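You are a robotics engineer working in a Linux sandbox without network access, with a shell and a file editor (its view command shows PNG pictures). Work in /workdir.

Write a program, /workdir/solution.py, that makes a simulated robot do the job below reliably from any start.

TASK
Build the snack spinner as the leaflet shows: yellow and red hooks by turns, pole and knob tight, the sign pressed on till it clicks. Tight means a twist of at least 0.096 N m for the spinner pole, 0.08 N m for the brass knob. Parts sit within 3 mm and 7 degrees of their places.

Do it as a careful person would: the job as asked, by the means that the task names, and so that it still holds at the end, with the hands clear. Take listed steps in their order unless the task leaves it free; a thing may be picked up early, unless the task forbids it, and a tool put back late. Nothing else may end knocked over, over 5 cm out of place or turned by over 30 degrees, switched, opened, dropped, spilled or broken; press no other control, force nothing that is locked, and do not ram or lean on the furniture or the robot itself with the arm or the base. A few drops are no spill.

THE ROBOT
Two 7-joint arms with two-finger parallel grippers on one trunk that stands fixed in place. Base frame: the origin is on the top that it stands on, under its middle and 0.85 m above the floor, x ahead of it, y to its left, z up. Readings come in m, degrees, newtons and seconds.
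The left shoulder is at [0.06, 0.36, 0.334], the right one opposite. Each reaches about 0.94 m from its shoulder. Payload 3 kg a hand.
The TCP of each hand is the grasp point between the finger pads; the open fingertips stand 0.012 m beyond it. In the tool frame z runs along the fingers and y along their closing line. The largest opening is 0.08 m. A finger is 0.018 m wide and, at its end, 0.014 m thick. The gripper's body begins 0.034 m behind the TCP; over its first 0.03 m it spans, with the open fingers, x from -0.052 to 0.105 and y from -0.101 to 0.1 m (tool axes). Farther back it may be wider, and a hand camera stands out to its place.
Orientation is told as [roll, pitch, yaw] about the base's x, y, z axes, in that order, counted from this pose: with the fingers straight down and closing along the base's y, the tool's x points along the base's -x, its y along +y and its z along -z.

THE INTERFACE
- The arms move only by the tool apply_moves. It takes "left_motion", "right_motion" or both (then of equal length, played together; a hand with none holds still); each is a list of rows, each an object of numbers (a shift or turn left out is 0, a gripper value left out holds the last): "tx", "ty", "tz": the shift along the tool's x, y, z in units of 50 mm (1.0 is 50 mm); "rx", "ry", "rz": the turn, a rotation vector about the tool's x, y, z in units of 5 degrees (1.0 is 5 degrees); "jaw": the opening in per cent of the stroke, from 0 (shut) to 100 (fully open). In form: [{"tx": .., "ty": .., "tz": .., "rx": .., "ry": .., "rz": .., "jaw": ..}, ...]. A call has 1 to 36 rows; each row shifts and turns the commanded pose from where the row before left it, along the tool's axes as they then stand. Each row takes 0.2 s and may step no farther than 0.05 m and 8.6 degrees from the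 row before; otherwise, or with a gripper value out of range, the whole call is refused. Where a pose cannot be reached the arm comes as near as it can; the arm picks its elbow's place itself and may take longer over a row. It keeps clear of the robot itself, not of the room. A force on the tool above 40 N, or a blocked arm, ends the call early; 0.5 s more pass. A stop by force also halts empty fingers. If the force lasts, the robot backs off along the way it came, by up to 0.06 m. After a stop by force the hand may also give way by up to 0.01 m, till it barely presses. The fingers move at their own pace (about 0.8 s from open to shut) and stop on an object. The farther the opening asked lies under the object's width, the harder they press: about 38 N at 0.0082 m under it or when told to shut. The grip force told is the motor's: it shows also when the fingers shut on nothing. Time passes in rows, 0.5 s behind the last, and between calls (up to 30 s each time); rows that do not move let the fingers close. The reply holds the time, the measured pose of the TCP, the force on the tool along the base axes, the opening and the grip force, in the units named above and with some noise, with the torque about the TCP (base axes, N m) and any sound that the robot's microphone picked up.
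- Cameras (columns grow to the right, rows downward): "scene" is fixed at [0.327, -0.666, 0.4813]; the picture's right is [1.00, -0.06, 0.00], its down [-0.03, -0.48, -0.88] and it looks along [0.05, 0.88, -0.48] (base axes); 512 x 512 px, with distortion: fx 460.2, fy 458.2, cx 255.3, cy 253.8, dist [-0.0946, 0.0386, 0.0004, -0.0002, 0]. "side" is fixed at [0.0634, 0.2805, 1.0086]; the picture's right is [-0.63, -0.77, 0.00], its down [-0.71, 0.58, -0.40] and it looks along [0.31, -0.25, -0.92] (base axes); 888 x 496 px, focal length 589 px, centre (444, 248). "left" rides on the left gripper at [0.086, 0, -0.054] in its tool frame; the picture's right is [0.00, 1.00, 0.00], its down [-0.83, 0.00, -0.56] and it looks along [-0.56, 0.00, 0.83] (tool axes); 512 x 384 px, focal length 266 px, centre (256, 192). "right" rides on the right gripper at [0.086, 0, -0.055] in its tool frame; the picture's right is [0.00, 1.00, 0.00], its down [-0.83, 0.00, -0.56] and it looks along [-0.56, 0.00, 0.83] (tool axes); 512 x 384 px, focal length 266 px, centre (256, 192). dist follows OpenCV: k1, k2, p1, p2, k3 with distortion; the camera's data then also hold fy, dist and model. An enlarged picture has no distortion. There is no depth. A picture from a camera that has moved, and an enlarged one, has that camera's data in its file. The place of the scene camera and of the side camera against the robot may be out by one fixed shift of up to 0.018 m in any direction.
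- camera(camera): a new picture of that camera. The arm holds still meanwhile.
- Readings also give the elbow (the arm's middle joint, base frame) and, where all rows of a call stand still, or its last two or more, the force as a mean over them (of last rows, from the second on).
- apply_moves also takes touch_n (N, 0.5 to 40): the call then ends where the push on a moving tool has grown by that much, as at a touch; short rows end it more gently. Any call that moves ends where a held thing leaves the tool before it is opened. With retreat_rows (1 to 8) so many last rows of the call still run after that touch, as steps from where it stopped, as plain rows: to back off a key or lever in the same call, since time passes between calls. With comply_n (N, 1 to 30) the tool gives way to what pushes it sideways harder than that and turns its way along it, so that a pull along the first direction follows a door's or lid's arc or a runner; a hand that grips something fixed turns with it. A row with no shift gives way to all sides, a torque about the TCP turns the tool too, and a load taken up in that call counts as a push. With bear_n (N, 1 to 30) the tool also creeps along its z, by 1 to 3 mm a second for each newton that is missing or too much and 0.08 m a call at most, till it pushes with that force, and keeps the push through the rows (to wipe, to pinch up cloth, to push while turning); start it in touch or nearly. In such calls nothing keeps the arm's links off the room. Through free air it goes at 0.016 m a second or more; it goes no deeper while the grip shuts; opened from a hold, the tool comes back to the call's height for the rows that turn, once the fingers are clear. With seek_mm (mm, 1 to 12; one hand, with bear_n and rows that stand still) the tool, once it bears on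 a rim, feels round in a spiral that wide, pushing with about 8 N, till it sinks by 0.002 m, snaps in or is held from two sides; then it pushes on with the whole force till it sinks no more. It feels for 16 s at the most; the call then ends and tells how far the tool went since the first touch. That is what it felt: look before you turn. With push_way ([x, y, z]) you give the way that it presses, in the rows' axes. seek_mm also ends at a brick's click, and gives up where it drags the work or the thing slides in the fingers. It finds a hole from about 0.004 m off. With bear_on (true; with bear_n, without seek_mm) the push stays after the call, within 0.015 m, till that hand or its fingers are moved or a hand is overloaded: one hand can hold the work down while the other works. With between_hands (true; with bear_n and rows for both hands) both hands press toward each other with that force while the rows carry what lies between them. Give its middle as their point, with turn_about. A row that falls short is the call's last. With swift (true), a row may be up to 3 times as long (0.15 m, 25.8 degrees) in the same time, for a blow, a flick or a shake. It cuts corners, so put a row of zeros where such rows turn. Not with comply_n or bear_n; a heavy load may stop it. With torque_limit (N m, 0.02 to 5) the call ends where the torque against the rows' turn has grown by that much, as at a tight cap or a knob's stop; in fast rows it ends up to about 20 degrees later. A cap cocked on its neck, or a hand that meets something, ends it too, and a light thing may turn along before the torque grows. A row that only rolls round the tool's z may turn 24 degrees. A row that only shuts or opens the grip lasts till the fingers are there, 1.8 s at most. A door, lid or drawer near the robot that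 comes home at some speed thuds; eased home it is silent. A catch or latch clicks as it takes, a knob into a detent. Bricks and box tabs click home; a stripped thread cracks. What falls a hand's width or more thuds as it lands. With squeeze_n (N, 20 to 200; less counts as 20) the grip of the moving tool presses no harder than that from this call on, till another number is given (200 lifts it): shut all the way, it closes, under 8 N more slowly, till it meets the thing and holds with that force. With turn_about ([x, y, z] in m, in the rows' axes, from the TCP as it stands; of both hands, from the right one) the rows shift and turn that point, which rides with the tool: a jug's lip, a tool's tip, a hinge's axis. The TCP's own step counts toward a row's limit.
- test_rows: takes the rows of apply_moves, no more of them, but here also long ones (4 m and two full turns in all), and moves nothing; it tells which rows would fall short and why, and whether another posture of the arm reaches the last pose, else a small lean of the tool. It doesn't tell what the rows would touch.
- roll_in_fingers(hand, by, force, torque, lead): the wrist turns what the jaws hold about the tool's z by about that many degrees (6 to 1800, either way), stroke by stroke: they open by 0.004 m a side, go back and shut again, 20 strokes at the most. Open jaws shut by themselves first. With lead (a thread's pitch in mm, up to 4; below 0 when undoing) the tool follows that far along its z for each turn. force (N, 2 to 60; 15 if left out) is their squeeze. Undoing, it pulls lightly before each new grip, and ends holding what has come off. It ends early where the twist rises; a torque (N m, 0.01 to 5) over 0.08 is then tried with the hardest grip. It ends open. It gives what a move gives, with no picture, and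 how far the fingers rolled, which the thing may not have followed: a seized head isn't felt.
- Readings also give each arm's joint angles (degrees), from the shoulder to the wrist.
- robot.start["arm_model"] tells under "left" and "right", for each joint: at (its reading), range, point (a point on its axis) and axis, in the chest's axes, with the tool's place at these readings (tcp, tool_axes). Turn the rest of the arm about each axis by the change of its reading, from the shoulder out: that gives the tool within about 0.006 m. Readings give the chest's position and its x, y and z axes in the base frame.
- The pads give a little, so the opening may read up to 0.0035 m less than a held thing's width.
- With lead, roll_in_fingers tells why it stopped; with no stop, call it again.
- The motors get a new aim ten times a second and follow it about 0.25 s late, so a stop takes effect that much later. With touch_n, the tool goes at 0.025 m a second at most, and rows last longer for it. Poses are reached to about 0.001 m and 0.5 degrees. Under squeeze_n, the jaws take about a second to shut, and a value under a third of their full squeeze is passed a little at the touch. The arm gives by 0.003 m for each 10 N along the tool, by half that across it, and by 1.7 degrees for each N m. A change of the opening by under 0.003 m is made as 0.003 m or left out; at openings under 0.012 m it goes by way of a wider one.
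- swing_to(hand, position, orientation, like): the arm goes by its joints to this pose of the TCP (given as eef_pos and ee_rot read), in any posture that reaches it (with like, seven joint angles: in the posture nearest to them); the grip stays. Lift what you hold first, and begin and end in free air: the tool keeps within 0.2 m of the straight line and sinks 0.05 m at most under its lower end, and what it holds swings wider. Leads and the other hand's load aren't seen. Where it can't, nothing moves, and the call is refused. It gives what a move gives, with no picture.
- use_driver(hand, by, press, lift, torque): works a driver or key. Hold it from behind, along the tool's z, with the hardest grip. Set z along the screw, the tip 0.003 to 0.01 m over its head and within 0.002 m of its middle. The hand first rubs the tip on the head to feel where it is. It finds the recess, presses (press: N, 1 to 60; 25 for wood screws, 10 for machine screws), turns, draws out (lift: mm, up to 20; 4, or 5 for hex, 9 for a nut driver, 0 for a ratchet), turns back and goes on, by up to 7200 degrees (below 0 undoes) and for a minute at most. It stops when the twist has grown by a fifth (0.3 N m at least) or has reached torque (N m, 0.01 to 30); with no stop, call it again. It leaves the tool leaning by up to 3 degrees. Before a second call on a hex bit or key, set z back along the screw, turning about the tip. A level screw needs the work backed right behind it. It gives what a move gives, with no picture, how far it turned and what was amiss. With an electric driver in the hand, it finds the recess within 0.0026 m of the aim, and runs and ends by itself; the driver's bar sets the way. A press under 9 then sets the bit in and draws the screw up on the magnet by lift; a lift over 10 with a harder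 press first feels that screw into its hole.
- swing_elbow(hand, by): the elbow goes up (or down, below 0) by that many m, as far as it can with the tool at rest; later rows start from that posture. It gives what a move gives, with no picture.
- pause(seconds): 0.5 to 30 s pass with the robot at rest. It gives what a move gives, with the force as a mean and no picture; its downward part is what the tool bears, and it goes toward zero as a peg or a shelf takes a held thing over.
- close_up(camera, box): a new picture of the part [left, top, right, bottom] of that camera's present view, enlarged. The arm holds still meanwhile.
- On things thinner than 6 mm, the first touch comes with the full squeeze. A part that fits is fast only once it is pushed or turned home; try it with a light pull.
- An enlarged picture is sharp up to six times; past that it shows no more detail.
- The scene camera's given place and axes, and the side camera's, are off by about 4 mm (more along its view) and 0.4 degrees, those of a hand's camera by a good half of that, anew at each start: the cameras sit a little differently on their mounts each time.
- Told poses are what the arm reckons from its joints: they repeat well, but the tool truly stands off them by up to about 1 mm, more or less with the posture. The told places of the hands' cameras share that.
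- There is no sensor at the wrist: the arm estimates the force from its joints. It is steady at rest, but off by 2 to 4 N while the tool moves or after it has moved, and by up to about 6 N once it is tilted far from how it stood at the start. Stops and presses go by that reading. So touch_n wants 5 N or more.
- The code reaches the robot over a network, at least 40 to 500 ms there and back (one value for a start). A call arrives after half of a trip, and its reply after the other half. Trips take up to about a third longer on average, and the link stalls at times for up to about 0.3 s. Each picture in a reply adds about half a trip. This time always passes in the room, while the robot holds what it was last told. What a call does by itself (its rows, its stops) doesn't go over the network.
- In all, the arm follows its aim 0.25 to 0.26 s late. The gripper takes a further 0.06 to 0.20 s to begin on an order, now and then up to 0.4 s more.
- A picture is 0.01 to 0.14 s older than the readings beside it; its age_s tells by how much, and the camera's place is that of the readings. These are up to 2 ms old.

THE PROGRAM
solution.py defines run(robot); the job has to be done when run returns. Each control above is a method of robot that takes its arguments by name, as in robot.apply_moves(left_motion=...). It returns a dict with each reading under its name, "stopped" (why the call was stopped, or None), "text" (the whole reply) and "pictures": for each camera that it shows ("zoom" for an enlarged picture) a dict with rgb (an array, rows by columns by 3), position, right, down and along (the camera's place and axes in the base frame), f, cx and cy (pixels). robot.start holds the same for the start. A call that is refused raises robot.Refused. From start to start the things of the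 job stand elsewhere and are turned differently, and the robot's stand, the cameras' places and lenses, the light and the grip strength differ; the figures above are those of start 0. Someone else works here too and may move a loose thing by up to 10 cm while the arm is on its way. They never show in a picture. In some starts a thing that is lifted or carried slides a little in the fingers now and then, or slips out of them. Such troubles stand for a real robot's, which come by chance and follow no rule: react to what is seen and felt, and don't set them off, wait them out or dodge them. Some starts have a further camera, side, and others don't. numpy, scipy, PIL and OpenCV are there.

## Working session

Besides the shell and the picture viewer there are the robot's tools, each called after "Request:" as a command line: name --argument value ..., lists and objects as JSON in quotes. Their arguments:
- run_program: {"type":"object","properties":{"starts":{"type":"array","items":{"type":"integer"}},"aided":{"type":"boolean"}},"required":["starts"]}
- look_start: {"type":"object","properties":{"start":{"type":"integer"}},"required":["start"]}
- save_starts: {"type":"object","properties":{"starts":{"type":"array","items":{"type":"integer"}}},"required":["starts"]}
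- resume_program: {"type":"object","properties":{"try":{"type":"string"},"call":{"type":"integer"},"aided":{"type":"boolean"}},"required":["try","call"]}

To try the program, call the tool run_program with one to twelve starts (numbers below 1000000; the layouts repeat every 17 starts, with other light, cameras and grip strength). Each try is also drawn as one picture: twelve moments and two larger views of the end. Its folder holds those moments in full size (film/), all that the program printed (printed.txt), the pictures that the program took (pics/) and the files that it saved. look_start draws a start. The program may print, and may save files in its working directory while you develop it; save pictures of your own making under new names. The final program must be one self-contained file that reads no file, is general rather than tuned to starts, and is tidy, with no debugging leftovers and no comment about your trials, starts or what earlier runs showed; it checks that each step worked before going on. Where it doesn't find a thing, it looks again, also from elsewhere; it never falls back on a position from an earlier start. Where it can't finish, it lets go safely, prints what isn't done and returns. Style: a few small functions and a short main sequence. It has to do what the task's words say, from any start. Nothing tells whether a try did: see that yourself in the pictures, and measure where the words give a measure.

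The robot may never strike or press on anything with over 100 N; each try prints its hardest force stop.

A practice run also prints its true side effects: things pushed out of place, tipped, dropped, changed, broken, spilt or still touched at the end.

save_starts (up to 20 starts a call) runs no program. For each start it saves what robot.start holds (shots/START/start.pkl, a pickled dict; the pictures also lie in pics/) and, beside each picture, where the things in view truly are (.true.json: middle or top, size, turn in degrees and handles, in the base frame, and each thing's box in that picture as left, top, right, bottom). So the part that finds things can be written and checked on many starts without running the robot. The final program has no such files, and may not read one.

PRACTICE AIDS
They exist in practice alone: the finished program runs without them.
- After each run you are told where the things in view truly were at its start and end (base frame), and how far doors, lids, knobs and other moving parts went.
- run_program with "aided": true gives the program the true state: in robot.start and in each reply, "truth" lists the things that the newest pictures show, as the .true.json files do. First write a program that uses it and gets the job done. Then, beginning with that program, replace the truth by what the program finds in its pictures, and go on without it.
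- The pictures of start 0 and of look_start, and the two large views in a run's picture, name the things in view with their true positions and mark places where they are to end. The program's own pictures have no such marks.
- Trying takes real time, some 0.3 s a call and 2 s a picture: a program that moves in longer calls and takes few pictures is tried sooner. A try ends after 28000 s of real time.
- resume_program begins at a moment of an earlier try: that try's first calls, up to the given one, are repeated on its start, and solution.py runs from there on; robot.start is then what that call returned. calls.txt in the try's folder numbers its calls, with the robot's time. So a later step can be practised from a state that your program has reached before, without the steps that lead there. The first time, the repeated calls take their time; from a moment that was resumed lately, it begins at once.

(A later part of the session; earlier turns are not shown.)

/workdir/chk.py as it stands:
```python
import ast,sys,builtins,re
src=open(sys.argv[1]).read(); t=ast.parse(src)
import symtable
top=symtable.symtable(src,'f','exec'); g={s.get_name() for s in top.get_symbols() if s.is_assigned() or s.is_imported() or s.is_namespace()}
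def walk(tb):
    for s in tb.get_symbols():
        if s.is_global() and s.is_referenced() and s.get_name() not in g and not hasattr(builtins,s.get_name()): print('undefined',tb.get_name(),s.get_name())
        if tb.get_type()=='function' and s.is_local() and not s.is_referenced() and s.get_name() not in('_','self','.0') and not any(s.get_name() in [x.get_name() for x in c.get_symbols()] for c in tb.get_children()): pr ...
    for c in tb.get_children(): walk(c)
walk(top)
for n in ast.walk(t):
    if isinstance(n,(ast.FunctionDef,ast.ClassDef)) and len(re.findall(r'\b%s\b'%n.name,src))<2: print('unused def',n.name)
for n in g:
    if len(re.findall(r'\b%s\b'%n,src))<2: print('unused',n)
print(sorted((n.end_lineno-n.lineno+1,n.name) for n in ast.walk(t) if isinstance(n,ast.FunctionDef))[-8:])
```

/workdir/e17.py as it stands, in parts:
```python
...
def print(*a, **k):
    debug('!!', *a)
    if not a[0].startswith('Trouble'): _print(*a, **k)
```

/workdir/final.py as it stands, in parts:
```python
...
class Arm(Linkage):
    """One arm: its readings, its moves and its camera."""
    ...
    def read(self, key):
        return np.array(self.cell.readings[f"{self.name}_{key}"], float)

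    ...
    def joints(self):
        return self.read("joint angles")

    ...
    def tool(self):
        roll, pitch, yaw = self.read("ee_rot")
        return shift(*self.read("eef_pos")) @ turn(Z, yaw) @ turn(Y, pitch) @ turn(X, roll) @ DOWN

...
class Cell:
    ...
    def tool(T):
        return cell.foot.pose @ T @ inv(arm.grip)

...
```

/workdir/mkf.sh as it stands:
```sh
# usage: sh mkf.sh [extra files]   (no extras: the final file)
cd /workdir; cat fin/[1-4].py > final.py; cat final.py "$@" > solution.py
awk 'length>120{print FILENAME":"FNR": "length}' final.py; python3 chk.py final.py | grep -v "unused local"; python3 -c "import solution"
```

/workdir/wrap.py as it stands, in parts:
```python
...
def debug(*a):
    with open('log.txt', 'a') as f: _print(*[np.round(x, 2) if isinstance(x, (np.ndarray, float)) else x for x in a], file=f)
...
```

```bash
cd /workdir && for r in 069 071 072 073 074; do for d in runs/${r}_*; do [ -f $d/log.txt ] && grep "twists" $d/log.txt | python3 -c "
import sys,re
import numpy as np
out=[]
for l in sys.stdin:
    v=np.array([float(x) for x in re.findall(r'-?\d+\.\d*',l)])
    if len(v): out.append('n%d last4 %.2f last8 %.2f'%(len(v),v[-4:].mean(),v[-8:].mean()))
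print('$d',' | '.join(out))"; done; done | head -60
```

```text
runs/069_start103 n5 last4 0.17 last8 0.17
runs/069_start104 n5 last4 0.18 last8 0.18 | n4 last4 0.43 last8 0.43
runs/069_start105 n4 last4 0.19 last8 0.19 | n10 last4 0.18 last8 0.11
runs/069_start106 n7 last4 0.17 last8 0.15 | n8 last4 0.22 last8 0.10
runs/069_start107 n8 last4 0.16 last8 0.16 | n4 last4 0.29 last8 0.29
runs/069_start108 n4 last4 0.26 last8 0.26 | n4 last4 0.32 last8 0.32
runs/069_start109 n13 last4 0.16 last8 0.14 | n12 last4 0.21 last8 0.17
runs/069_start110 n4 last4 0.19 last8 0.19 | n4 last4 0.39 last8 0.39
runs/069_start111 n4 last4 0.21 last8 0.21 | n7 last4 0.19 last8 0.11
runs/069_start112 n4 last4 0.29 last8 0.29 | n4 last4 0.30 last8 0.30
runs/071_start113 n6 last4 0.17 last8 0.16 | n5 last4 0.16 last8 0.17
runs/071_start114 n4 last4 0.20 last8 0.20 | n10 last4 0.17 last8 0.13
runs/071_start115 n4 last4 0.21 last8 0.21 | n4 last4 0.20 last8 0.20
runs/071_start116 n7 last4 0.17 last8 0.16 | n4 last4 0.35 last8 0.35
runs/071_start117 n10 last4 0.13 last8 0.14 | n4 last4 0.34 last8 0.34
runs/071_start118 n4 last4 0.24 last8 0.24 | n6 last4 0.15 last8 0.16
runs/071_start119 n4 last4 0.19 last8 0.19 | n12 last4 0.22 last8 0.17
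runs/071_start120 n16 last4 0.18 last8 0.12 | n4 last4 0.26 last8 0.26
runs/071_start132 n14 last4 0.19 last8 0.16 | n4 last4 0.36 last8 0.36
runs/071_start137 n4 last4 0.26 last8 0.26 | n11 last4 0.14 last8 0.15
runs/072_start113 n4 last4 0.20 last8 0.20 | n4 last4 0.40 last8 0.40
runs/072_start132 n5 last4 0.17 last8 0.17 | n6 last4 0.19 last8 0.16
runs/073_start104 n4 last4 0.22 last8 0.22 | n7 last4 0.17 last8 0.11
runs/073_start105 n5 last4 0.19 last8 0.16 | n4 last4 0.21 last8 0.21
runs/073_start106 n5 last4 0.18 last8 0.18 | n11 last4 0.18 last8 0.14
runs/073_start107 n4 last4 0.17 last8 0.17 | n9 last4 0.15 last8 0.15
runs/073_start108 n4 last4 0.26 last8 0.26
runs/073_start109 n15 last4 0.16 last8 0.14 | n8 last4 0.17 last8 0.15
runs/073_start110 n4 last4 0.22 last8 0.22
runs/073_start111 n16 last4 0.15 last8 0.15 | n8 last4 0.20 last8 0.11
runs/073_start112 n4 last4 0.24 last8 0.24 | n4 last4 0.26 last8 0.26
runs/073_start113 n9 last4 0.19 last8 0.16 | n4 last4 0.18 last8 0.18
runs/073_start116 n12 last4 0.18 last8 0.12 | n4 last4 0.44 last8 0.44
runs/073_start132 n7 last4 0.17 last8 0.13 | n5 last4 0.20 last8 0.18
runs/074_start200 n21 last4 0.13 last8 0.13 | n4 last4 0.30 last8 0.30
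runs/074_start201 n5 last4 0.18 last8 0.18 | n10 last4 0.20 last8 0.12
runs/074_start202 n4 last4 0.32 last8 0.32 | n4 last4 0.27 last8 0.27
runs/074_start203 n4 last4 0.26 last8 0.26 | n4 last4 0.28 last8 0.28
runs/074_start204 n16 last4 0.16 last8 0.15
runs/074_start205 n5 last4 0.16 last8 0.16 | n4 last4 0.30 last8 0.30
runs/074_start206 n4 last4 0.19 last8 0.19 | n4 last4 0.52 last8 0.52
runs/074_start207 n4 last4 0.30 last8 0.30
runs/074_start208 n4 last4 0.22 last8 0.22 | n12 last4 0.16 last8 0.13
runs/074_start209 n30 last4 0.13 last8 0.11 | n4 last4 0.18 last8 0.18 | n9 last4 0.18 last8 0.09
runs/074_start210 n4 last4 0.31 last8 0.31 | n9 last4 0.16 last8 0.13
runs/074_start211 n11 last4 0.17 last8 0.15 | n4 last4 0.19 last8 0.19
```

```bash
cd /workdir && cat fin/3.py
```

```text
# ---------------------------------------------------------------- the parts

FOOT = Shape([rod(84.8, 0, 8.5), rod(4, 22, 33.8), rod(3, 33.8, 36)])
DOME = [rod(84.8, 0, 10.5), rod(81.5, 0, 13.3), rod(73, 0, 15.3), rod(60, 0, 22)]  # the foot as the fingers meet it
CROWN = [rod(126, 196, 224)]  # the space that the hung hooks sweep when the hub turns
POLE = Shape([rod(12.6, 0, 22.5), rod(8, 22.5, 145), rod(13.9, 145, 150), rod(5, 150, 182), rod(3, 182, 191.5)])
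RING = Shape([rod(13, 0.6, 7.4), rod(12.4, 0, 8)], [rod(5.5, 0, 8)])
HUB = Shape([rod(29, 0, 22)],
            [rod(5.45, 0, 22)] + [bar((15, 23), (-4, 4), (22, 22), turn(Z, a)) for a in range(0, 360, 60)])
KNOB = Shape([rod(12.6, 0, 28.8), rod(3.2, 28.8, 39.4), rod(2.2, 39.4, 40.4)], [rod(3, 0, 0), rod(12.65, 13.6, 13.6)])
HOOK = Shape([bar((-3.6, 46), (-3.7, 3.7), (0, 15.7)),
              bar((-3.7, 3.7), (-3.7, 3.7), (-12.6, 0)), bar((-2.6, 2.6), (-2.6, 2.6), (-15, -14.5)),
              rod(1.6, 46, 94, shift(z=0.008) @ turn(Y, 90)), rod(1.6, 0, 14.1, shift(0.094, 0, 0.008) @ turn(Y, 45))])
SIGN = Shape([bar((-44, 44), (-2.95, 2.95), (14.5, 64)), rod(7.5, 0, 14.5)])
SIGN_PEG = shift(0.09, 0)
PEGS = [SIGN_PEG, shift(0.03, -0.045), shift(0, 0.025), shift(-0.08, 0.035), shift(-0.08, -0.035)]
PART_BOARD = Shape([bar((-125, 125), (-75, 75), (0, 10))] + [rod(3.5, 10, 21, at) for at in PEGS])
HOOK_BOARD = Shape([bar((-30, 140), (-125, 125), (-21, 0))])
LEAFLET = Shape([bar((0, 0), (-210, 210), (0, 297), turn(Y, 28))])
LEAFLET_STAND = [bar((-3, 200), (-215, 215), (0, 300), turn(Y, 28))]

RED, YELLOW, GREEN, TEAL, GLASS = (-12, 12), (30, 55), (120, 155), (160, 195), (70, 170)  # ranges of hue
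FINE, ALL_ROUND, COARSE = (np.arange(0, 360, step) for step in (4, 15, 45))


def lying(level, yaws=(0,), tilt=0, axis=Y):
    """Ways to lie on the table: tilted about an axis, turned by the yaws, the main solid's middle so many mm up."""
    return [shift(z=level * MM) @ turn(Z, yaw) @ turn(axis, tilt) for yaw in yaws]


def grips(height, tilts, at=np.eye(4)):
    """Tool poses from above with the fingertips that many mm over a place on the part, each with its cost."""
    levels = [height * MM + 0.008 * np.cos(a) + 0.009 * abs(np.sin(a)) for a in np.radians(tilts)]
    return [(at @ shift(z=level) @ DOWN @ turn(Y, tilt) @ shift(z=-0.004), abs(tilt) / 40)
            for level, tilt in zip(levels, tilts)]


def knob_grip(tilt, height, back):
    """A tool pose on the knob with its cost. Slanted fingers can take it lying and set it on upright."""
    cost = abs(abs(tilt) - 60) / 60 + 0.3 * (back - 6)
    return shift(z=height * MM) @ DOWN @ turn(Y, tilt) @ shift(z=-back * MM), cost


def any_grips(height, places, yaws=(0, 180)):
    """Grips at these places on a part that lies flat, at any slant."""
    slants = 0, 15, -15, 30, -30, 45, -45, 60
    return [grip for at in places for yaw in yaws for grip in grips(height, slants, at @ turn(Z, yaw))]


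# Ways to grasp each part, as its width in mm and the grips. The first is for setting it on the spinner. The second is
# for passing it to the other hand when it has fallen over. Any further ones are for fetching it out of a tight spot.
UPRIGHT, FALLEN = 0, 1
POLE_GRASPS = [(10, grips(153, [0])),
               (16, [grip for side in (90, -90) for grip in grips(-10, [0], shift(z=0.07) @ turn(Y, side))]),
               (16, any_grips(-7, [shift(z=z) @ turn(Y, 90) for z in (0.04, 0.08, 0.125)]))]
RING_GRASPS = [(26, grips(1.5, [0, 15, -15, 30, 45]))]
HUB_GRASPS = [(58, grips(4, [0, 15, -15, 30])),
              (58, grips(-16, [0, 30, -45, 45], turn(Y, 180)))]
KNOB_GRASPS = [(26, [knob_grip(side * tilt, height, back) for side in (1, -1) for tilt, height, back in
                     ((0, 12, 6), (45, 16, 6), (60, 16, 6), (75, 16, 6), (90, 16, 6), (90, 13, 9))])]
SIGN_GRASPS = [(6, grips(42, [0, 15, -15])),
               (15, grips(-6, [0, -15], shift(z=0.003) @ turn(Z, 90) @ turn(Y, -90))),
               (15, any_grips(-6, [shift(z=0.003) @ turn(Z, 90) @ turn(Y, -90)])),
               (49.5, any_grips(-2, [shift(x, 0, 0.03925) @ turn(X, 90) for x in (-0.027, 0.027)]))]
HOOK_PEG = shift(z=-0.011) @ turn(Z, [90, -90]) @ turn(Y, -90)  # as it lies on either side
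HOOK_GRASPS = [(7.8, [grip for side in (0, 180)
                      for grip in grips(2.5, [0, 15, -15, 30, -30], shift(0.017) @ turn(Z, side))]),
               (7.8, [grip for peg in HOOK_PEG for grip in grips(-2.7, [-15], peg)]
                + [grip for side in (0, 180) for grip in grips(3, [0, 15, -15], turn(Z, side) @ DOWN)]),
               (7.8, any_grips(-2.7, HOOK_PEG @ shift(0.002))),
               (16, any_grips(-2.7, [shift(x, 0, 0.008) @ turn(X, side) for x in (0.018, 0.036) for side in (90, -90)],
                              (0, 180, -20, 20, 160, 200)))]


class Part:
    """A thing on the table. Its frame has z up as it sits on the spinner, and its origin at its base."""

    def __init__(self, name, shape, rests=(), falls=(), hues=None, grasps=(), spins=ALL_ROUND, depth=0.0):
        self.name, self.shape, self.hues, self.grasps = name, shape, hues, grasps
        self.mark = shape.solids[0][0][:3, 3]  # the middle of its main solid
        self.rests = [T @ shift(*-self.mark) for T in rests]  # the ways it may lie
        self.falls = [T @ shift(*-self.mark) for T in falls]  # further ways, once it has been dropped
        self.spins, self.is_round = turn(Z, spins), len(spins) > 2  # the turns that leave it the same to the fingers
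        self.depth = depth * MM  # how far it goes down from its first touch to its seat
        tilt = np.degrees(0.003 / shape.radius)
        self.play = (0.005, 0.005, 0.005, tilt, tilt, tilt) if grasps else (0.005, 0.005, 0.0005, 0.02, 0.02, tilt)
        self.base, self.place = None, None  # what it sits on, if it moves with that, and its pose there
        self.dropped, self.grasp = False, UPRIGHT  # whether it may have fallen, and which of its grasps applies

    @property
    def pose(self):
        """Where it is in the base frame; None while it is in a hand or has yet to be found."""
        if self.base is None:
            return self.place
        return None if self.base.pose is None else self.base.pose @ self.place

    @pose.setter
    def pose(self, T):
        self.place = T if self.base is None else inv(self.base.pose) @ T

    @property
    def solids(self):
        return [] if self.pose is None else placed(self.pose, self.shape.solids)

    @property
    def lies(self):
        return self.rests + self.falls if self.dropped else self.rests

    @property
    def width(self):
        return self.grasps[self.grasp][0] * MM

    @property
    def holds(self):
        return self.grasps[self.grasp][1]

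    def sweep(self, T):
        """A ball that takes in the part, however it may lie at the place of that pose."""
        points = carry(np.array(self.lies), self.shape.points).reshape(-1, 3) + carry(T, [self.mark]) * [1, 1, 0]
        return (points.min(0) + points.max(0)) / 2, np.ptp(points, axis=0).max() / 2 + 0.012


# The table, the wall behind it, the height that the arms keep under, and the robot's mast with its foot.
LIMITS = [box((-1, 1), (-2, 2), (-1, 0)), box((0.68, 1), (-2, 2), (0, 2)), box((0.12, 1), (-2, 2), (0.9, 2)),
          box((-0.4, 0.02), (-0.03, 0.03), (0, 1)), box((-0.3, 0.05), (-0.05, 0.05), (0, 0.12))]
OVER_TABLE, BESIDE_TABLE = box((0.15, 1), (-1, 1), (0, 0.3)), box((0.19, 1), (0.52, 1), (0, 2))


class Cell:
    """The robot and what it knows of the things around it."""

    def __init__(self, robot):
        self.robot, self.readings, self.sounds = robot, dict(robot.start), []
        self.arms = [Arm(self, "right"), Arm(self, "left")]
        self.leaflet = Part("leaflet", LEAFLET, lying(131, range(-21, 22, 3)))
        self.part_board, self.hook_board = Part("part board", PART_BOARD), Part("hook board", HOOK_BOARD)
        self.foot = Part("spinner foot", FOOT, lying(4.25))
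        self.pole = Part("spinner pole", POLE, lying(19), lying(18, FINE, 90), grasps=POLE_GRASPS, depth=9.5)
        self.ring = Part("bearing ring", RING, lying(9) + lying(10, COARSE, 30), grasps=RING_GRASPS, depth=42)
        self.hub = Part("hub", HUB, [T @ turn(Z, a) for T in lying(19) + lying(19, COARSE, 17) for a in ALL_ROUND[:4]],
                        lying(16, tilt=180) + lying(34, FINE[::2], 90), GREEN, HUB_GRASPS, depth=34)
        self.knob = Part("brass knob", KNOB, lying(19, FINE[::2], 90) + lying(20), [], YELLOW, KNOB_GRASPS, depth=5)
        self.sign = Part("sign", SIGN, lying(47, range(0, 180, 6)), lying(10, FINE, 95, X), TEAL, SIGN_GRASPS,
                         spins=[0, 180], depth=11)
        tipped = [T for tilt in (90, -90, 180) for T in lying(14, FINE, tilt, X)]
        self.hooks = [Part(f"{colour} hook", HOOK, lying(29, FINE), tipped, hues, HOOK_GRASPS, spins=[0], depth=15)
                      for colour, hues in (("yellow", YELLOW), ("red", RED)) for _ in range(3)]
        self.parts = [self.foot, self.hub, self.sign, self.knob, *self.hooks, self.pole, self.ring,
                      self.part_board, self.hook_board]
        self.room = []  # what stands round the work
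        self.unseen = [OVER_TABLE, BESIDE_TABLE]  # avoided until it has been looked at
        self.slid = 0  # how many cm, at most, the hooks' board has been slid away from the robot

    def holder(self, part):
        return next((arm for arm in self.arms if arm.held is part), None)

    def loose(self, parts):
        """Those of the parts that are neither on the spinner nor in a hand."""
        return [part for part in parts if part.base is not self.foot and not self.holder(part)]

    def hooks_on(self, base):
        return [hook for hook in self.hooks if hook.base is base]

    def spinner(self, but=None):
        """The foot and all that is on it, as one part."""
        shapes = [FOOT] + [p.shape.moved(p.place) for p in self.parts if p.base is self.foot and p is not but]
        whole = Part("spinner", Shape([solid for shape in shapes for solid in shape.solids],
                                      [hole for shape in shapes for hole in shape.holes]))
        whole.pose = self.foot.pose
        return whole

    def screens(self, but=()):
        return [solid for part in self.parts if part not in but for solid in part.solids]

    def dome(self):
        return [] if self.foot.pose is None else placed(self.foot.pose, DOME)

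    def crown(self):
        return placed(self.foot.pose, CROWN) if self.dome() and self.hooks_on(self.foot) else []

    def obstacles(self, but=()):
        return LIMITS + self.unseen + self.room + self.dome() + self.screens(but)


# ---------------------------------------------------------------- finding things

# Places for a hand's camera: x, y, z, the way that it faces and how far it looks up from straight down.
LOOKOUTS = [(0.3, -0.1, 0.48, 0, 8), (0.3, 0.3, 0.48, 0, 8), (0.2, 0.05, 0.58, 0, 30), (0.5, -0.1, 0.48, 180, 20),
            (0.35, 0.2, 0.48, -90, 20), (0.33, -0.3, 0.48, 90, 20), (0.2, 0.15, 0.58, 0, 30), (0.2, -0.15, 0.48, 0, 0)]
STANDING = (0.003, 0.003, 0.0005, 0.4, 0.4, 5)  # the play of a part that stands level on something


def scan(part, view, screens):
    """The likeliest poses of the part on the table, judged from a whole picture."""
    step = max(0.0025, part.shape.solids[0][1].max() / 18)
    spots = np.stack(np.meshgrid(np.arange(0.05, 0.66, step), np.arange(-0.45, 0.65, step), [0.025]), -1).reshape(-1, 3)
    spots = spots[view.shows(spots)]
    spots = spots[~hidden(spots, view.eye[:3, 3], view.screens + screens)] * [1, 1, 0]
    tint = cv2.GaussianBlur(view.coloured(part.hues) * 1.0, (0, 0), 4) if part.hues else np.ones(view.size[::-1])
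    bare, poses, scores = View(view.picture, view.eye, []), [np.zeros((0, 4, 4))], [[]]
    for rest in part.lies:
        likely = spots[view.shows(spots[:, None] + carry(rest, [part.shape.low, part.shape.high, part.mark])).all(1)]
        columns, rows = view.project(likely + carry(rest, [part.mark])).round().astype(int).T
        weights, tiles = tint[rows, columns], np.floor(likely / (40 * step)) @ (1, 100, 0)
        for tile in np.unique(tiles[weights > 0.2]):
            chosen = (tiles == tile) & (weights > 0.2)
            near = rest + np.pad(likely[chosen, :, None], ((0, 0), (0, 1), (3, 0)))
            score = np.sqrt(weights[chosen]) * support(part.shape, near.mean(0), [bare], near, 0.6 + 200 * step)
            poses.append(near[np.argsort(-score)[:300]])
            scores.append(-np.sort(-score)[:300])
    return likeliest(np.concatenate(poses), np.concatenate(scores), 14, [part.mark], min(0.03, part.shape.radius))


def overlap(part, T, view):
    """How well the part at that pose covers a patch of its colour, from 0 to 1."""
    tint, eye = view.coloured(part.hues)[::3, ::3], view.eye[:3, 3]
    pixels = 3 * np.stack(np.indices(tint.shape)[::-1], -1).reshape(-1, 2)
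    inside = hidden(eye + 2 * view.rays(pixels), eye, placed(T, part.shape.solids)).reshape(tint.shape)
    near = cv2.dilate(inside.astype(np.uint8), np.ones((21, 21))) > 0
    return (tint & inside).sum() / (1 + (inside | tint & near).sum())


def recognise(part, guess, view, screens):
    """Try all the ways that the part may lie near the guess; give the best merit and its pose."""
    def merit(T, quality):
        plain = 0.8 if part.is_round and T[Z, Z] < -0.9 else 1  # a bare underside has few edges and fits easily
        colour = 0.4 + overlap(part, T, view) if part.hues else 1
        return quality * plain * colour * part.shape.exposed(T, view, screens) ** 2

    spot = shift(*carry(guess, [part.mark])[0, :2])
    step = 4 * norm(view.eye[:3, 3] - spot[:3, 3]) / view.f
    moves, guesses = grid((5 * step, 5 * step, 0), step), [guess] + [spot @ rest for rest in part.lies]
    found = fits(part.shape, guesses, [view], lambda T: moves @ T, part.play, screens)
    return max(((merit(T, quality), T) for T, quality in found), key=lambda f: f[0])


def look_for(cell, arm, view, wanted):
    """Zoom in on the likely places for these parts, which look alike, and give a pose to those that are found."""
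    def best(least):
        poses = np.array(taken + [T for merit, T in found if merit > least]).reshape(-1, 4, 4)
        merits = np.array([9] * len(taken) + [merit for merit, _ in found if merit > least])
        return likeliest(poses, merits, len(taken + wanted), [part.mark], 0.015)[len(taken):]

    part, screens, found = wanted[0], cell.room + cell.screens([cell.part_board, cell.hook_board]), []
    taken = [twin.pose for twin in cell.parts if twin.name == part.name and twin.pose is not None]
    for guess in scan(part, view, cell.room):
        found.append(recognise(part, guess, arm.picture(*part.sweep(guess)), screens))
        if len(best(0.5)) == len(wanted):
            break
    for twin, T in zip(wanted, sorted(best(0.35), key=lambda T: (T[Z, Z] > 0.5, T[X, 3]))):
        twin.pose, twin.grasp = T, UPRIGHT
        if twin.falls and T[Z, Z] < 0.5:
            twin.pose, twin.grasp = rested(cell, twin, T, view.eye[:3, 3], cell.dome(), 0.02), FALLEN


def overviews(cell, first=0):
    """Pictures of the table from one lookout after the other, each with the arm that took it."""
    for x, y, z, yaw, pitch in LOOKOUTS[first:] + LOOKOUTS[:first]:
        arm = cell.arms[y > 0.1]
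        arm.other.park()
        if not arm.held:
            arm.jaws(0)
        try:
            arm.go([[shift(x, y, z) @ turn(Z, yaw) @ DOWN @ turn(Y, -pitch) @ turn(Z, 90) @ inv(CAMERA)]])
        except Trouble:
            continue
        yield arm, arm.picture()


def survey(cell, parts, first=0):
    """Look over the table until these parts are found; give the arm that looked last."""
    for part in parts:
        part.base = part.place = None
    for arm, view in overviews(cell, first):
        for _, twins in itertools.groupby([part for part in parts if part.pose is None], lambda part: part.name):
            look_for(cell, arm, view, list(twins))
        if all(part.pose is not None for part in parts):
            return arm
    raise Trouble("not found: " + ", ".join(part.name for part in parts if part.pose is None))


def find_bottles(cell):
    """The space taken by the green bottles on the right and by the cans beside them, as a list of solids."""
    for _, view in overviews(cell, first=2):
        green = view.coloured(GLASS, 0.15)
        count, patches = cv2.connectedComponents(cv2.dilate(green.astype(np.uint8), np.ones((7, 7))))
        large = np.bincount(patches[green], minlength=count) > 0.02 * green.size
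        y = view.on_table(np.argwhere(green & large[patches])[:, ::-1])[:, Y]
        if (y < -0.1).any():
            belly = np.percentile(y[y < -0.1], 99.9) + 0.008
            return [box((0.34, 1), (-1, belly), (0, 0.28)), box((0.2, 0.34), (-1, belly - 0.04), (0, 0.28))]
    return []


def find_parts(cell, first=0):
    """Find the loose parts, and by the sign on its peg their board."""
    parts, sign = cell.loose([cell.hub, cell.sign, cell.knob, cell.pole, cell.ring]), cell.sign
    if parts:
        survey(cell, parts, first)
    if sign in parts and sign.pose[Z, Z] > 0.98:
        boards = shift(*sign.pose[:2, 3]) @ turn(Z, heading(sign.pose[:3, X]) + np.array([90, -90])) @ inv(SIGN_PEG)
        near = cell.pole if cell.part_board.pose is None else cell.part_board
        cell.part_board.pose = min(boards, key=lambda T: norm((T - near.pose)[:2, 3]))


def find_hooks(cell, first=1):
    """Find the loose hooks, and by them their board."""
    hooks, board = cell.loose(cell.hooks), cell.hook_board
    if hooks:
        survey(cell, hooks, first)
    racked = [hook for hook in hooks if hook.grasp == UPRIGHT]
    if racked:
        x, y, _ = np.median([hook.pose[:3, 3] for hook in racked], 0)
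        row = shift(x, y, -HOOK_BOARD.low[Z]) @ turn(Z, heading(sum(hook.pose[:3, X] for hook in racked)))
        board.pose = row if racked == cell.hooks else row @ shift(y=(inv(row) @ board.pose)[Y, 3])
    for hook in racked:
        hook.base, hook.pose = board, hook.pose


def look_round(cell):
    """Set up the cameras, then find the parts and what stands round them."""
    for arm in cell.arms:
        arm.move(shift(*np.minimum(0, (0.5, 0.36) - arm.tool[:2, 3])) @ arm.tool)  # away from the wall and the rack
        if not arm.calibrate():
            arm.park()
            if not arm.calibrate():
                raise Trouble(f"the {arm.name} camera does not show its fingers")
    survey(cell, [cell.leaflet], first=2)
    cell.room = find_bottles(cell) + placed(cell.leaflet.pose, LEAFLET_STAND)
    survey(cell, [cell.foot])
    find_parts(cell)
    find_hooks(cell)
    cell.room.append(box((0.19, 1), (cell.hook_board.pose[Y, 3] + 0.118, 1), (0, 2)))  # the rack beside the table
    cell.unseen = []


def locate(part, views, guesses, screens, reach, yaws=(0,), least=0.22):
    """Find the part anew near one of the guesses, each a pose with its play. A level stand is preferred."""
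    found = []
    for T, play in guesses:
        near = (grid(reach, 0.001)[:, None] @ T @ turn(Z, yaws)).reshape(-1, 4, 4)
        found.append((*best_fit(part.shape, T, views, near, play, screens), play))
    T, quality, _ = max(found, key=lambda f: f[1] + 0.07 * (f[2] is STANDING))
    if quality < least:
        part.base = part.place = None
        raise Trouble(f"the {part.name} is not where it was")
    part.pose = T


def locate_spinner(cell, views, but=None, yaw=30, reach=0.008):
    """Find the spinner anew, leaving one part out. Only the hub shows how it is turned."""
    spinner = cell.spinner(but)
    if not cell.hub.base or but is cell.hub:
        yaw = 0.001
    guess = spinner.pose, (0.003, 0.003, 0.0007, 0.1, 0.1, yaw)
    locate(spinner, views, [guess], but.solids if but else [], (reach, reach, 0), np.arange(-yaw, yaw, 3))
    cell.foot.pose = spinner.pose


def find_spinner(cell):
    """Find the spinner, however far it has been pushed or its hub turned."""
    cell.unseen = [OVER_TABLE]
    arm = survey(cell, [cell.foot])
    cell.unseen = []
    arm.go([[cell.foot.pose @ T @ shift(0.05, 0, 0.53) @ DOWN @ inv(CAMERA)] for T in turn(Z, COARSE)])
    locate_spinner(cell, [arm.picture(above(cell.foot.pose, 0.2)[:3, 3], 0.13)], yaw=180, reach=0.004)


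def levelled(part):
    return shift(*carry(part.pose, [part.mark])[0]) @ turn(Z, heading(part.pose[:3, X])) @ shift(*-part.mark)


def rested(cell, part, T, eye=(0.3, 0.1, 9), dome=(), most=0.006):
    """That pose of the part, drawn along the line of sight (down by so much at most) until it rests on something."""
    points = carry(T, [point for point in part.shape.points if point[Z] > -0.0001])  # without a hook's peg
    ground = np.zeros(len(points))
    for at, half, is_round in *dome, *cell.part_board.solids[:1], *cell.hook_board.solids:
        out = norm(carry(inv(at), points)[:, :2] / (half[:2] - 0.004 * (not is_round)), 2 if is_round else np.inf, 1)
        ground[out < 1] = at[Z, 3] + half[Z]
    sunk, sight = (ground - points[:, Z]).max(), eye - T[:3, 3]
    return shift(*sight / sight[Z] * sunk) @ T if sunk > -most else T


def likely_pose(cell, part):
    """The part's pose, with a slight tilt and a small error of height taken out."""
    T = levelled(part) if part.pose[Z, Z] > 0.98 else part.pose
    return rested(cell, part, T, dome=() if part.base else cell.dome())


def look_closely(cell, part, views, reach):
    """Find the part anew, standing level or as it was thought to lie."""
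    guesses = [] if part.base else [(part.pose, part.play)]
    if part.pose[Z, Z] > 0.7:
        guesses.append((rested(cell, part, levelled(part)), STANDING))
    yaws = (0,) if part.is_round else np.arange(-10, 11)
    locate(part, views, guesses, cell.screens([part]), (reach, reach, 0), yaws)
    part.pose = rested(cell, part, part.pose, views[-1].eye[:3, 3])


def measure_grip(arm):
    """Find how the held part really lies in the fingers."""
    T, shape = arm.tool @ arm.grip, arm.held.shape.moved(arm.grip)
    views = [arm.picture(*ball, load_screens=False) for ball in (arm.held.shape.extent(T), (T[:3, 3], 0.025))]
    pitches = np.arange(-12, 12, np.degrees(0.0006 / shape.radius))
    slides = (grid((0.007, 0, 0.009), 0.001)[:, None] @ turn(Y, pitches)).reshape(-1, 4, 4)
    firm = fit(shape, arm.tool, views, (0.0003, 0.0003, 0.0005, 0.5, 0.8, 1))
    slid = best_fit(shape, arm.tool, views, arm.tool @ slides, (0.002, 0.0003, 0.003, 0.5, 3, 1))
    tool, quality = slid if slid[1] > firm[1] + 0.1 else firm
    if quality < 0.2:
        raise Trouble(f"the {arm.held.name} does not show between the fingers")
    arm.grip = inv(arm.tool) @ tool @ arm.grip


def check_seat(cell, arm, part):
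    """Look whether the part sits where it should on the spinner."""
    seat, (middle, radius) = part.place, part.shape.extent(part.pose)
    views = [arm.picture(middle, radius + 0.02), arm.picture(part.pose[:3, 3], 0.035)]
    locate_spinner(cell, views, part)
    guess = part.pose, (0.001, 0.001, 0.01, 0.7, 0.7, 5)
    least = 0.22 if part.is_round else 0.36  # straight edges find a chance match more easily
    locate(part, views, [guess], cell.screens([part]), (0.001, 0.001, part.depth), least=least)
    away, sight = (part.pose - cell.foot.pose @ seat)[:3, 3], unit((part.pose - views[0].eye)[:3, 3])
    if norm(np.cross(away, sight)) > 0.002 and max(norm(away[:2]), away[Z]) > 0.003:
        raise Trouble(f"the {part.name} is not seated")
    part.place[:3, 3] = seat[:3, 3]
```

```bash
cd /workdir && sed -n 60,330p runs/075_start306/calls.txt | awk '{printf "%s:%s:%s ", $1,$2,substr($4,1,2)} END{print ""}' | cut -c1-4200; cat fin/1.py | sed -n 1,110p
```

```text
60:101.2:ap 61:101.2:cl 62:102.4:ap 63:102.5:cl 64:105.3:ap 65:105.4:cl 66:105.5:cl 67:105.6:cl 68:108.7:ap 69:108.7:cl 70:110.5:ap 71:111.3:ap 72:112.1:ap 73:112.9:ap 74:113.6:ap 75:114.4:ap 76:115.2:ap 77:116.0:ap 78:116.8:ap 79:117.5:ap 80:118.3:ap 81:119.1:ap 82:119.8:ap 83:120.6:ap 84:124.2:ap 85:125.6:ap 86:127.9:ap 87:128.7:ap 88:129.5:ap 89:130.3:ap 90:131.0:ap 91:132.2:ap 92:134.6:ap 93:136.0:ap 94:138.3:ap 95:139.1:ap 96:139.9:ap 97:140.8:ap 98:141.5:ap 99:142.9:ap 100:145.3:ap 101:146.7:ap 102:149.1:ap 103:149.8:ap 104:150.6:ap 105:151.4:ap 106:152.1:ap 107:153.3:ap 108:155.7:ap 109:157.1:ap 110:159.4:ap 111:160.2:ap 112:161.0:ap 113:161.8:ap 114:162.5:ap 115:163.9:ap 116:166.3:ap 117:167.7:ap 118:170.1:ap 119:170.8:ap 120:171.6:ap 121:172.4:ap 122:173.1:ap 123:174.3:ap 124:176.7:ap 125:178.1:ap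 126:180.4:ap 127:181.2:ap 128:182.0:ap 129:182.8:ap 130:183.5:ap 131:184.7:ap 132:187.1:ap 133:188.5:ap 134:190.8:ap 135:191.6:ap 136:192.4:ap 137:193.2:ap 138:193.9:ap 139:195.3:ap 140:197.7:ap 141:199.3:ap 142:201.7:ap 143:202.4:ap 144:203.2:ap 145:204.0:ap 146:205.6:ap 147:207.9:ap 148:209.3:ap 149:211.7:ap 150:212.5:ap 151:213.2:ap 152:214.0:ap 153:214.8:ap 154:215.8:ap 155:217.5:ap 156:219.1:ap 157:220.9:ap 158:221.7:ap 159:222.4:ap 160:223.8:ap 161:225.6:ap 162:227.0:ap 163:228.8:ap 164:229.6:ap 165:230.3:ap 166:231.1:ap 167:231.9:ap 168:232.8:ap 169:234.6:ap 170:236.5:ap 171:238.3:ap 172:239.1:ap 173:239.8:ap 174:240.8:ap 175:242.6:ap 176:244.4:ap 177:246.2:ap 178:246.9:ap 179:247.7:ap 180:248.5:ap 181:249.2:ap 182:250.4:ap 183:252.2:ap 184:253.6:ap 185:255.3:ap 186:256.3:ap 187:257.1:ap 188:257.9:ap 189:258.6:ap 190:259.6:ap 191:261.4:ap 192:262.8:ap 193:264.7:ap 194:265.4:ap 195:266.2:ap 196:267.0:ap 197:268.0:ap 198:269.2:ap 199:270.9:ap 200:272.5:ap 201:274.3:ap 202:275.1:ap 203:275.8:ap 204:276.6:ap 205:277.4:ap 206:278.4:ap 207:280.1:ap 208:281.7:ap 209:283.5:ap 210:284.3:ap 211:285.1:ap 212:285.8:ap 213:286.6:ap 214:287.6:ap 215:289.3:ap 216:291.2:ap 217:293.0:ap 218:293.8:ap 219:294.5:ap 220:295.3:ap 221:296.1:ap 222:297.1:ap 223:298.8:ap 224:300.7:ap 225:302.5:ap 226:303.3:ap 227:304.1:ap 228:304.8:ap 229:305.6:ap 230:306.6:ap 231:308.4:ap 232:309.7:ap 233:311.5:ap 234:312.3:ap 235:313.1:ap 236:313.8:ap 237:314.6:ap 238:315.6:ap 239:317.4:ap 240:319.1:ap 241:320.9:ap 242:321.7:ap 243:322.5:ap 244:323.2:ap 245:324.0:ap 246:325.0:ap 247:326.8:ap 248:328.1:ap 249:329.9:ap 250:330.7:ap 251:331.5:ap 252:332.2:ap 253:333.0:ap 254:334.2:ap 255:336.0:ap 256:337.4:ap 257:339.1:ap 258:339.9:ap 259:340.7:ap 260:341.4:ap 261:342.2:ap 262:343.2:ap 263:345.0:ap 264:346.8:ap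 265:348.6:ap 266:349.3:ap 267:350.3:ap 268:351.1:ap 269:351.9:ap 270:353.0:ap 271:354.8:ap 272:356.2:ap 273:358.0:ap 274:358.7:ap 275:359.5:ap 276:360.3:ap 277:361.1:ap 278:362.2:ap 279:364.0:ap 280:365.9:ap 281:367.7:ap 282:368.4:ap 283:369.2:ap 284:370.0:ap 285:371.2:ap 286:372.9:ap 287:374.7:ap 288:376.5:ap 289:377.3:ap 290:378.1:ap 291:378.8:ap 292:379.6:ap 293:380.6:ap 294:382.4:ap 295:383.8:ap 296:385.5:ap 297:386.3:ap 298:387.1:ap 299:387.8:ap 300:388.6:ap 301:389.6:ap 302:391.4:ap 303:392.8:ap 304:394.5:ap 305:395.3:ap 306:396.1:ap 307:396.8:ap 308:398.0:ap 309:399.8:ap 310:401.2:ap 311:402.9:ap 312:403.7:ap 313:404.5:ap 314:405.3:ap 315:406.0:ap 316:407.5:ap 317:409.3:ap 318:411.1:ap 319:412.9:ap 320:413.6:ap 321:414.4:ap 322:415.2:ap 323:416.0:ap 324:416.9:ap 325:418.7:ap 326:420.1:ap 327:421.9:ap 328:422.6:ap 329:423.4:ap 330:424.3:ap 
"""Build the snack spinner: pole, bearing ring, hub, brass knob, yellow and red hooks by turns, and the sign.

Each part is modelled by a few boxes and cylinders, and is found by fitting their edges to pictures from the hands'
cameras. Poses are 4 x 4 matrices; lengths are in metres unless millimetres are named, angles in degrees.
The main sequence is run(), at the end of the file.
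"""
import itertools
import re

import cv2
import numpy as np
from numpy.linalg import inv, norm
from scipy.spatial.transform import Rotation

X, Y, Z = 0, 1, 2
MM = 0.001
RANDOM = np.random.default_rng(0)


class Trouble(Exception):
    """A step did not work out."""


# ---------------------------------------------------------------- poses

def shift(x=0.0, y=0.0, z=0.0):
    T = np.eye(4)
    T[:3, 3] = x, y, z
    return T


def turn(axis, degrees):
    """A turn about a coordinate axis; an array of angles gives a stack of poses."""
    a = np.radians(degrees)
    i, j = (axis + 1) % 3, (axis + 2) % 3
    T = np.zeros(np.shape(a) + (4, 4)) + np.eye(4)
    T[..., i, i] = T[..., j, j] = np.cos(a)
    T[..., j, i], T[..., i, j] = np.sin(a), -np.sin(a)
    return T


def pose(position, rotvec):
    T = shift(*position)
    T[:3, :3] = Rotation.from_rotvec(rotvec).as_matrix()
    return T


def rotvec_of(T):
    return Rotation.from_matrix(T[:3, :3]).as_rotvec()


def above(T, height):
    return shift(z=height) @ T


def differ(a, b, distance, degrees):
    change = inv(a) @ b
    return norm(change[:3, 3]) > distance or np.degrees(norm(rotvec_of(change))) > degrees


def between(a, b, count):
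    """So many evenly spaced poses that lead on from a and end at b."""
    change = inv(a) @ b
    return [a @ pose(change[:3, 3] * s, rotvec_of(change) * s) for s in np.linspace(0, 1, count + 1)[1:]]


def grid(reach, step):
    """Shifts up to that far along x, y and z."""
    axes = [np.arange(-round(r / s), round(r / s) + 1) * s for r, s in np.broadcast(reach, step)]
    return np.array([shift(*p) for p in itertools.product(*axes)])


def carry(T, points):
    """Points moved by a pose, or by each of a stack of poses."""
    return np.asarray(points) @ np.swapaxes(T[..., :3, :3], -1, -2) + T[..., None, :3, 3]


def unit(v):
    return v / (norm(v, axis=-1, keepdims=True) + 1e-12)


def heading(v):
    return np.degrees(np.arctan2(v[Y], v[X]))


# ---------------------------------------------------------------- solids: (pose, half sizes, whether round)

def box(xs, ys, zs, at=np.eye(4)):
    low, high = np.array([xs, ys, zs], float).T
    return at @ shift(*(low + high) / 2), (high - low) / 2, False


def bar(xs, ys, zs, at=np.eye(4)):
    """A box given in millimetres."""
    return box(*np.array([xs, ys, zs]) * MM, at)


def rod(radius, z0, z1, at=np.eye(4)):
    """A cylinder along z, given in millimetres."""
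    return at @ shift(z=(z0 + z1) / 2 * MM), np.array([radius, radius, (z1 - z0) / 2]) * MM, True


def placed(T, solids):
    return [(T @ at, half, is_round) for at, half, is_round in solids]


def balls_around(solids):
    """Balls (x, y, z, radius) strung along the longest side of each solid."""
    balls = []
    for at, half, _ in solids:
```

```bash
cd /workdir && cat > solution.py <<'EOF'
import numpy as np
np.set_printoptions(suppress=True, linewidth=200, precision=3)
def run(robot):
    R = dict(robot.start)
    h = min(("left", "right"), key=lambda n: R[n + "_eef_pos"][2])
    def rows(r, **k):
        R.update(robot.apply_moves(**{h + "_motion": r}, **k))
        if R["stopped"] or "heard" in R["text"]: print("  ev", R["stopped"], R["text"][-80:])
    def jaws(mm, sq=200): rows([{"jaw": mm / 0.8}], squeeze_n=sq)
    def stroke(w, sq, deg=24, **k):
        z0 = R[h + "_eef_pos"][2]
        jaws(0, sq); g, ww = R[h + "_grip_force"], R[h + "_width"]
        rows([{"rz": deg / 30}] * 6, **k)
        t = R[h + "_torque"][2]; z = R[h + "_eef_pos"][2]; f = R[h + "_ft_force"][2]
        jaws(w + 8); t -= R[h + "_torque"][2]
        rows([{"rz": -deg / 30, "tz": (R[h + "_eef_pos"][2] - z0) / 0.3}] * 6)
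        return t, g, ww * 1000, z * 1000, f
    print(h, R[h + "_eef_pos"], R[h + "_ee_rot"], R[h + "_width"])
    jaws(18)
    a = np.array([stroke(10, 200, bear_n=12) for _ in range(10)]); print("spindle", a[:, 0], a.mean(0))
    a = np.array([stroke(10, 200) for _ in range(10)]); print("spindle nobear", a[:, 0], a.mean(0))
    jaws(38)
    rows([{"tz": (R[h + "_eef_pos"][2] - 0.1805) / 0.15}] * 3, touch_n=6)
    print(R[h + "_eef_pos"], R[h + "_ft_force"])
    robot.close_up(camera=h, box=[176, 190, 336, 310])
    a = np.array([stroke(28, 20, 8) for _ in range(4)]); print("collar nobear\n", a)
    jaws(0, 20); robot.close_up(camera=h, box=[176, 190, 336, 310]); jaws(36)
    a = np.array([stroke(28, 20, 8, bear_n=12) for _ in range(4)]); print("collar\n", a)
EOF
```

```text
(no output)
```

Request:
resume_program --try "075_start306" --call 221

```text
start 306: the program ran to its end; ended at 473 s after 119 calls; force stops 1, the hardest at 40 N; side effects: spinner pole is still touched; picture: runs/076_start306/film.png
truly, at the start (base frame, m): spinner foot middle [0.313, 0.119, 0.018], turned -63.0 degrees; bearing ring middle [0.206, -0.225, 0.004], turned 179.0 degrees; spinner hub middle [0.375, -0.047, 0.019], turned -83.0 degrees; yellow hook middle [0.245, 0.354, 0.023], turned -90.0 degrees; yellow hook middle [0.285, 0.354, 0.023], turned -90.0 degrees; red hook middle [0.325, 0.354, 0.023], turned -90.0 degrees; red hook middle [0.365, 0.354, 0.023], turned -90.0 degrees; yellow hook middle [0.405, 0.354, 0.023], turned -90.0 degrees; red hook middle [0.445, 0.354, 0.023], turned -90.0 degrees; spinner pole middle [0.392, -0.176, 0.106], turned -88.0 degrees; brass knob middle [0.23, 0.065, 0.013], turned 87.0 degrees; snack sign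 middle [0.45, -0.128, 0.042], turned -88.0 degrees; spinner leaflet middle [0.613, 0.038, 0.133], turned -94.0 degrees; hook board middle [0.345, 0.35, 0.011], turned -90.0 degrees; right curtain middle [0.176, 0.723, 0.359], slid to 0.6446 (shut 0.0, open 0.806); bean packet middle [0.18, 0.59, 0.06], turned -90.0 degrees
truly, at the end (base frame, m): spinner foot middle [0.314, 0.117, 0.018], turned -64.0 degrees; bearing ring middle [0.206, -0.225, 0.004], turned 179.0 degrees; spinner hub middle [0.375, -0.047, 0.019], turned -83.0 degrees; yellow hook middle [0.245, 0.354, 0.023], turned -90.0 degrees; yellow hook middle [0.285, 0.354, 0.023], turned -90.0 degrees; red hook middle [0.325, 0.354, 0.023], turned -90.0 degrees; red hook middle [0.365, 0.354, 0.023], turned -90.0 degrees; yellow hook middle [0.405, 0.354, 0.023], turned -90.0 degrees; red hook middle [0.445, 0.354, 0.023], turned -90.0 degrees; spinner pole middle [0.314, 0.117, 0.118], turned -125.0 degrees; brass knob middle [0.23, 0.064, 0.013], turned 85.0 degrees; snack sign middle [0.45, -0.128, 0.042], turned -88.0 degrees; hook board middle [0.345, 0.35, 0.011], turned -90.0 degrees; pole board middle [0.36, -0.132, 0.011], turned -88.0 degrees; spinner leaflet middle [0.613, 0.038, 0.133], turned -94.0 degrees
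truly, parts that move: right curtain slides from 0 (shut) to 806 (open) mm: 644.6 at the start, 644.6 to 644.6 on the way, 644.6 at the end; ring pull turns from 0 (shut) to 85 (open) degrees: -0 at the start, -0 to -0 on the way, -0 at the end
right [0.3126, 0.1187, 0.1912] [0.0, -0.1, 106.5] 0.0179
spindle [0.15 0.19 0.25 0.21 0.29 0.31 0.22 0.27 0.32 0.19] [  0.24  32.01   9.81 185.31  11.86]
spindle nobear [0.4  0.23 0.29 0.31 0.22 0.16 0.05 0.21 0.25 0.27] [  0.239  32.03    9.6   184.64   11.94 ]
  ev stopped in row 2 (right hand): the force on the tool passed its limit at 40 N (the readings are from after the stop); the commanded pose is now the measured one he readings are from after the stop); the commanded pose is now the measured one
[0.3126, 0.1205, 0.1801] [-0.1, 0.2, 2.0]
collar nobear
 [[  0.18  17.2   27.   180.     0.2 ]
 [  0.19  17.6   27.   180.     0.  ]
 [  0.17  18.2   27.   179.9    0.7 ]
 [  0.16  17.7   27.   180.     0.5 ]]
collar
 [[  0.29  18.1   27.   180.    10.5 ]
 [  0.26  17.7   27.   180.1   10.4 ]
 [  0.18  18.4   27.   180.1   11.7 ]
 [  0.07  17.5   27.   180.    13.7 ]]
```

```bash
cd /workdir && cat > e18.py <<'EOF'

# ---- stroke details
INS = []
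_rows = Arm.rows
def _r(s, rows, **k):
    try: return _rows(s, rows, **k)
    finally:
        if INS:
            r = s.cell.readings
            debug('    r', {a: round(b * len(rows), 3) for a, b in rows[0].items()}, k, (s.tool[:3, 3] * 1000).round(1), s.read('ee_rot'), 'F', s.read('ft_force'), 'T', s.read('torque'), 'w', s.width * 1000, 'g', s.read('grip_force'), 'q', s.joints.round(), str(r['stopped'])[:60])
            if len(INS) == 1 and 'bear_n' in k: debug(r['text']); INS.append(0)
Arm.rows = _r
@wrap
def _screw(old, *a, **k):
    INS.append(0)
    try: old(*a, **k)
    except Trouble as t: print(t)
    finally: INS.clear()
    raise SystemExit
_run = run
def run(robot):
    try: _run(robot)
    except SystemExit: pass
EOF
sh mkf.sh wrap.py e18.py
```

```text
[(19, 'scan'), (19, 'take'), (20, 'fit'), (20, 'line_up'), (21, '__init__'), (21, 'postures'), (22, 'hand_over'), (25, 'route')]
```

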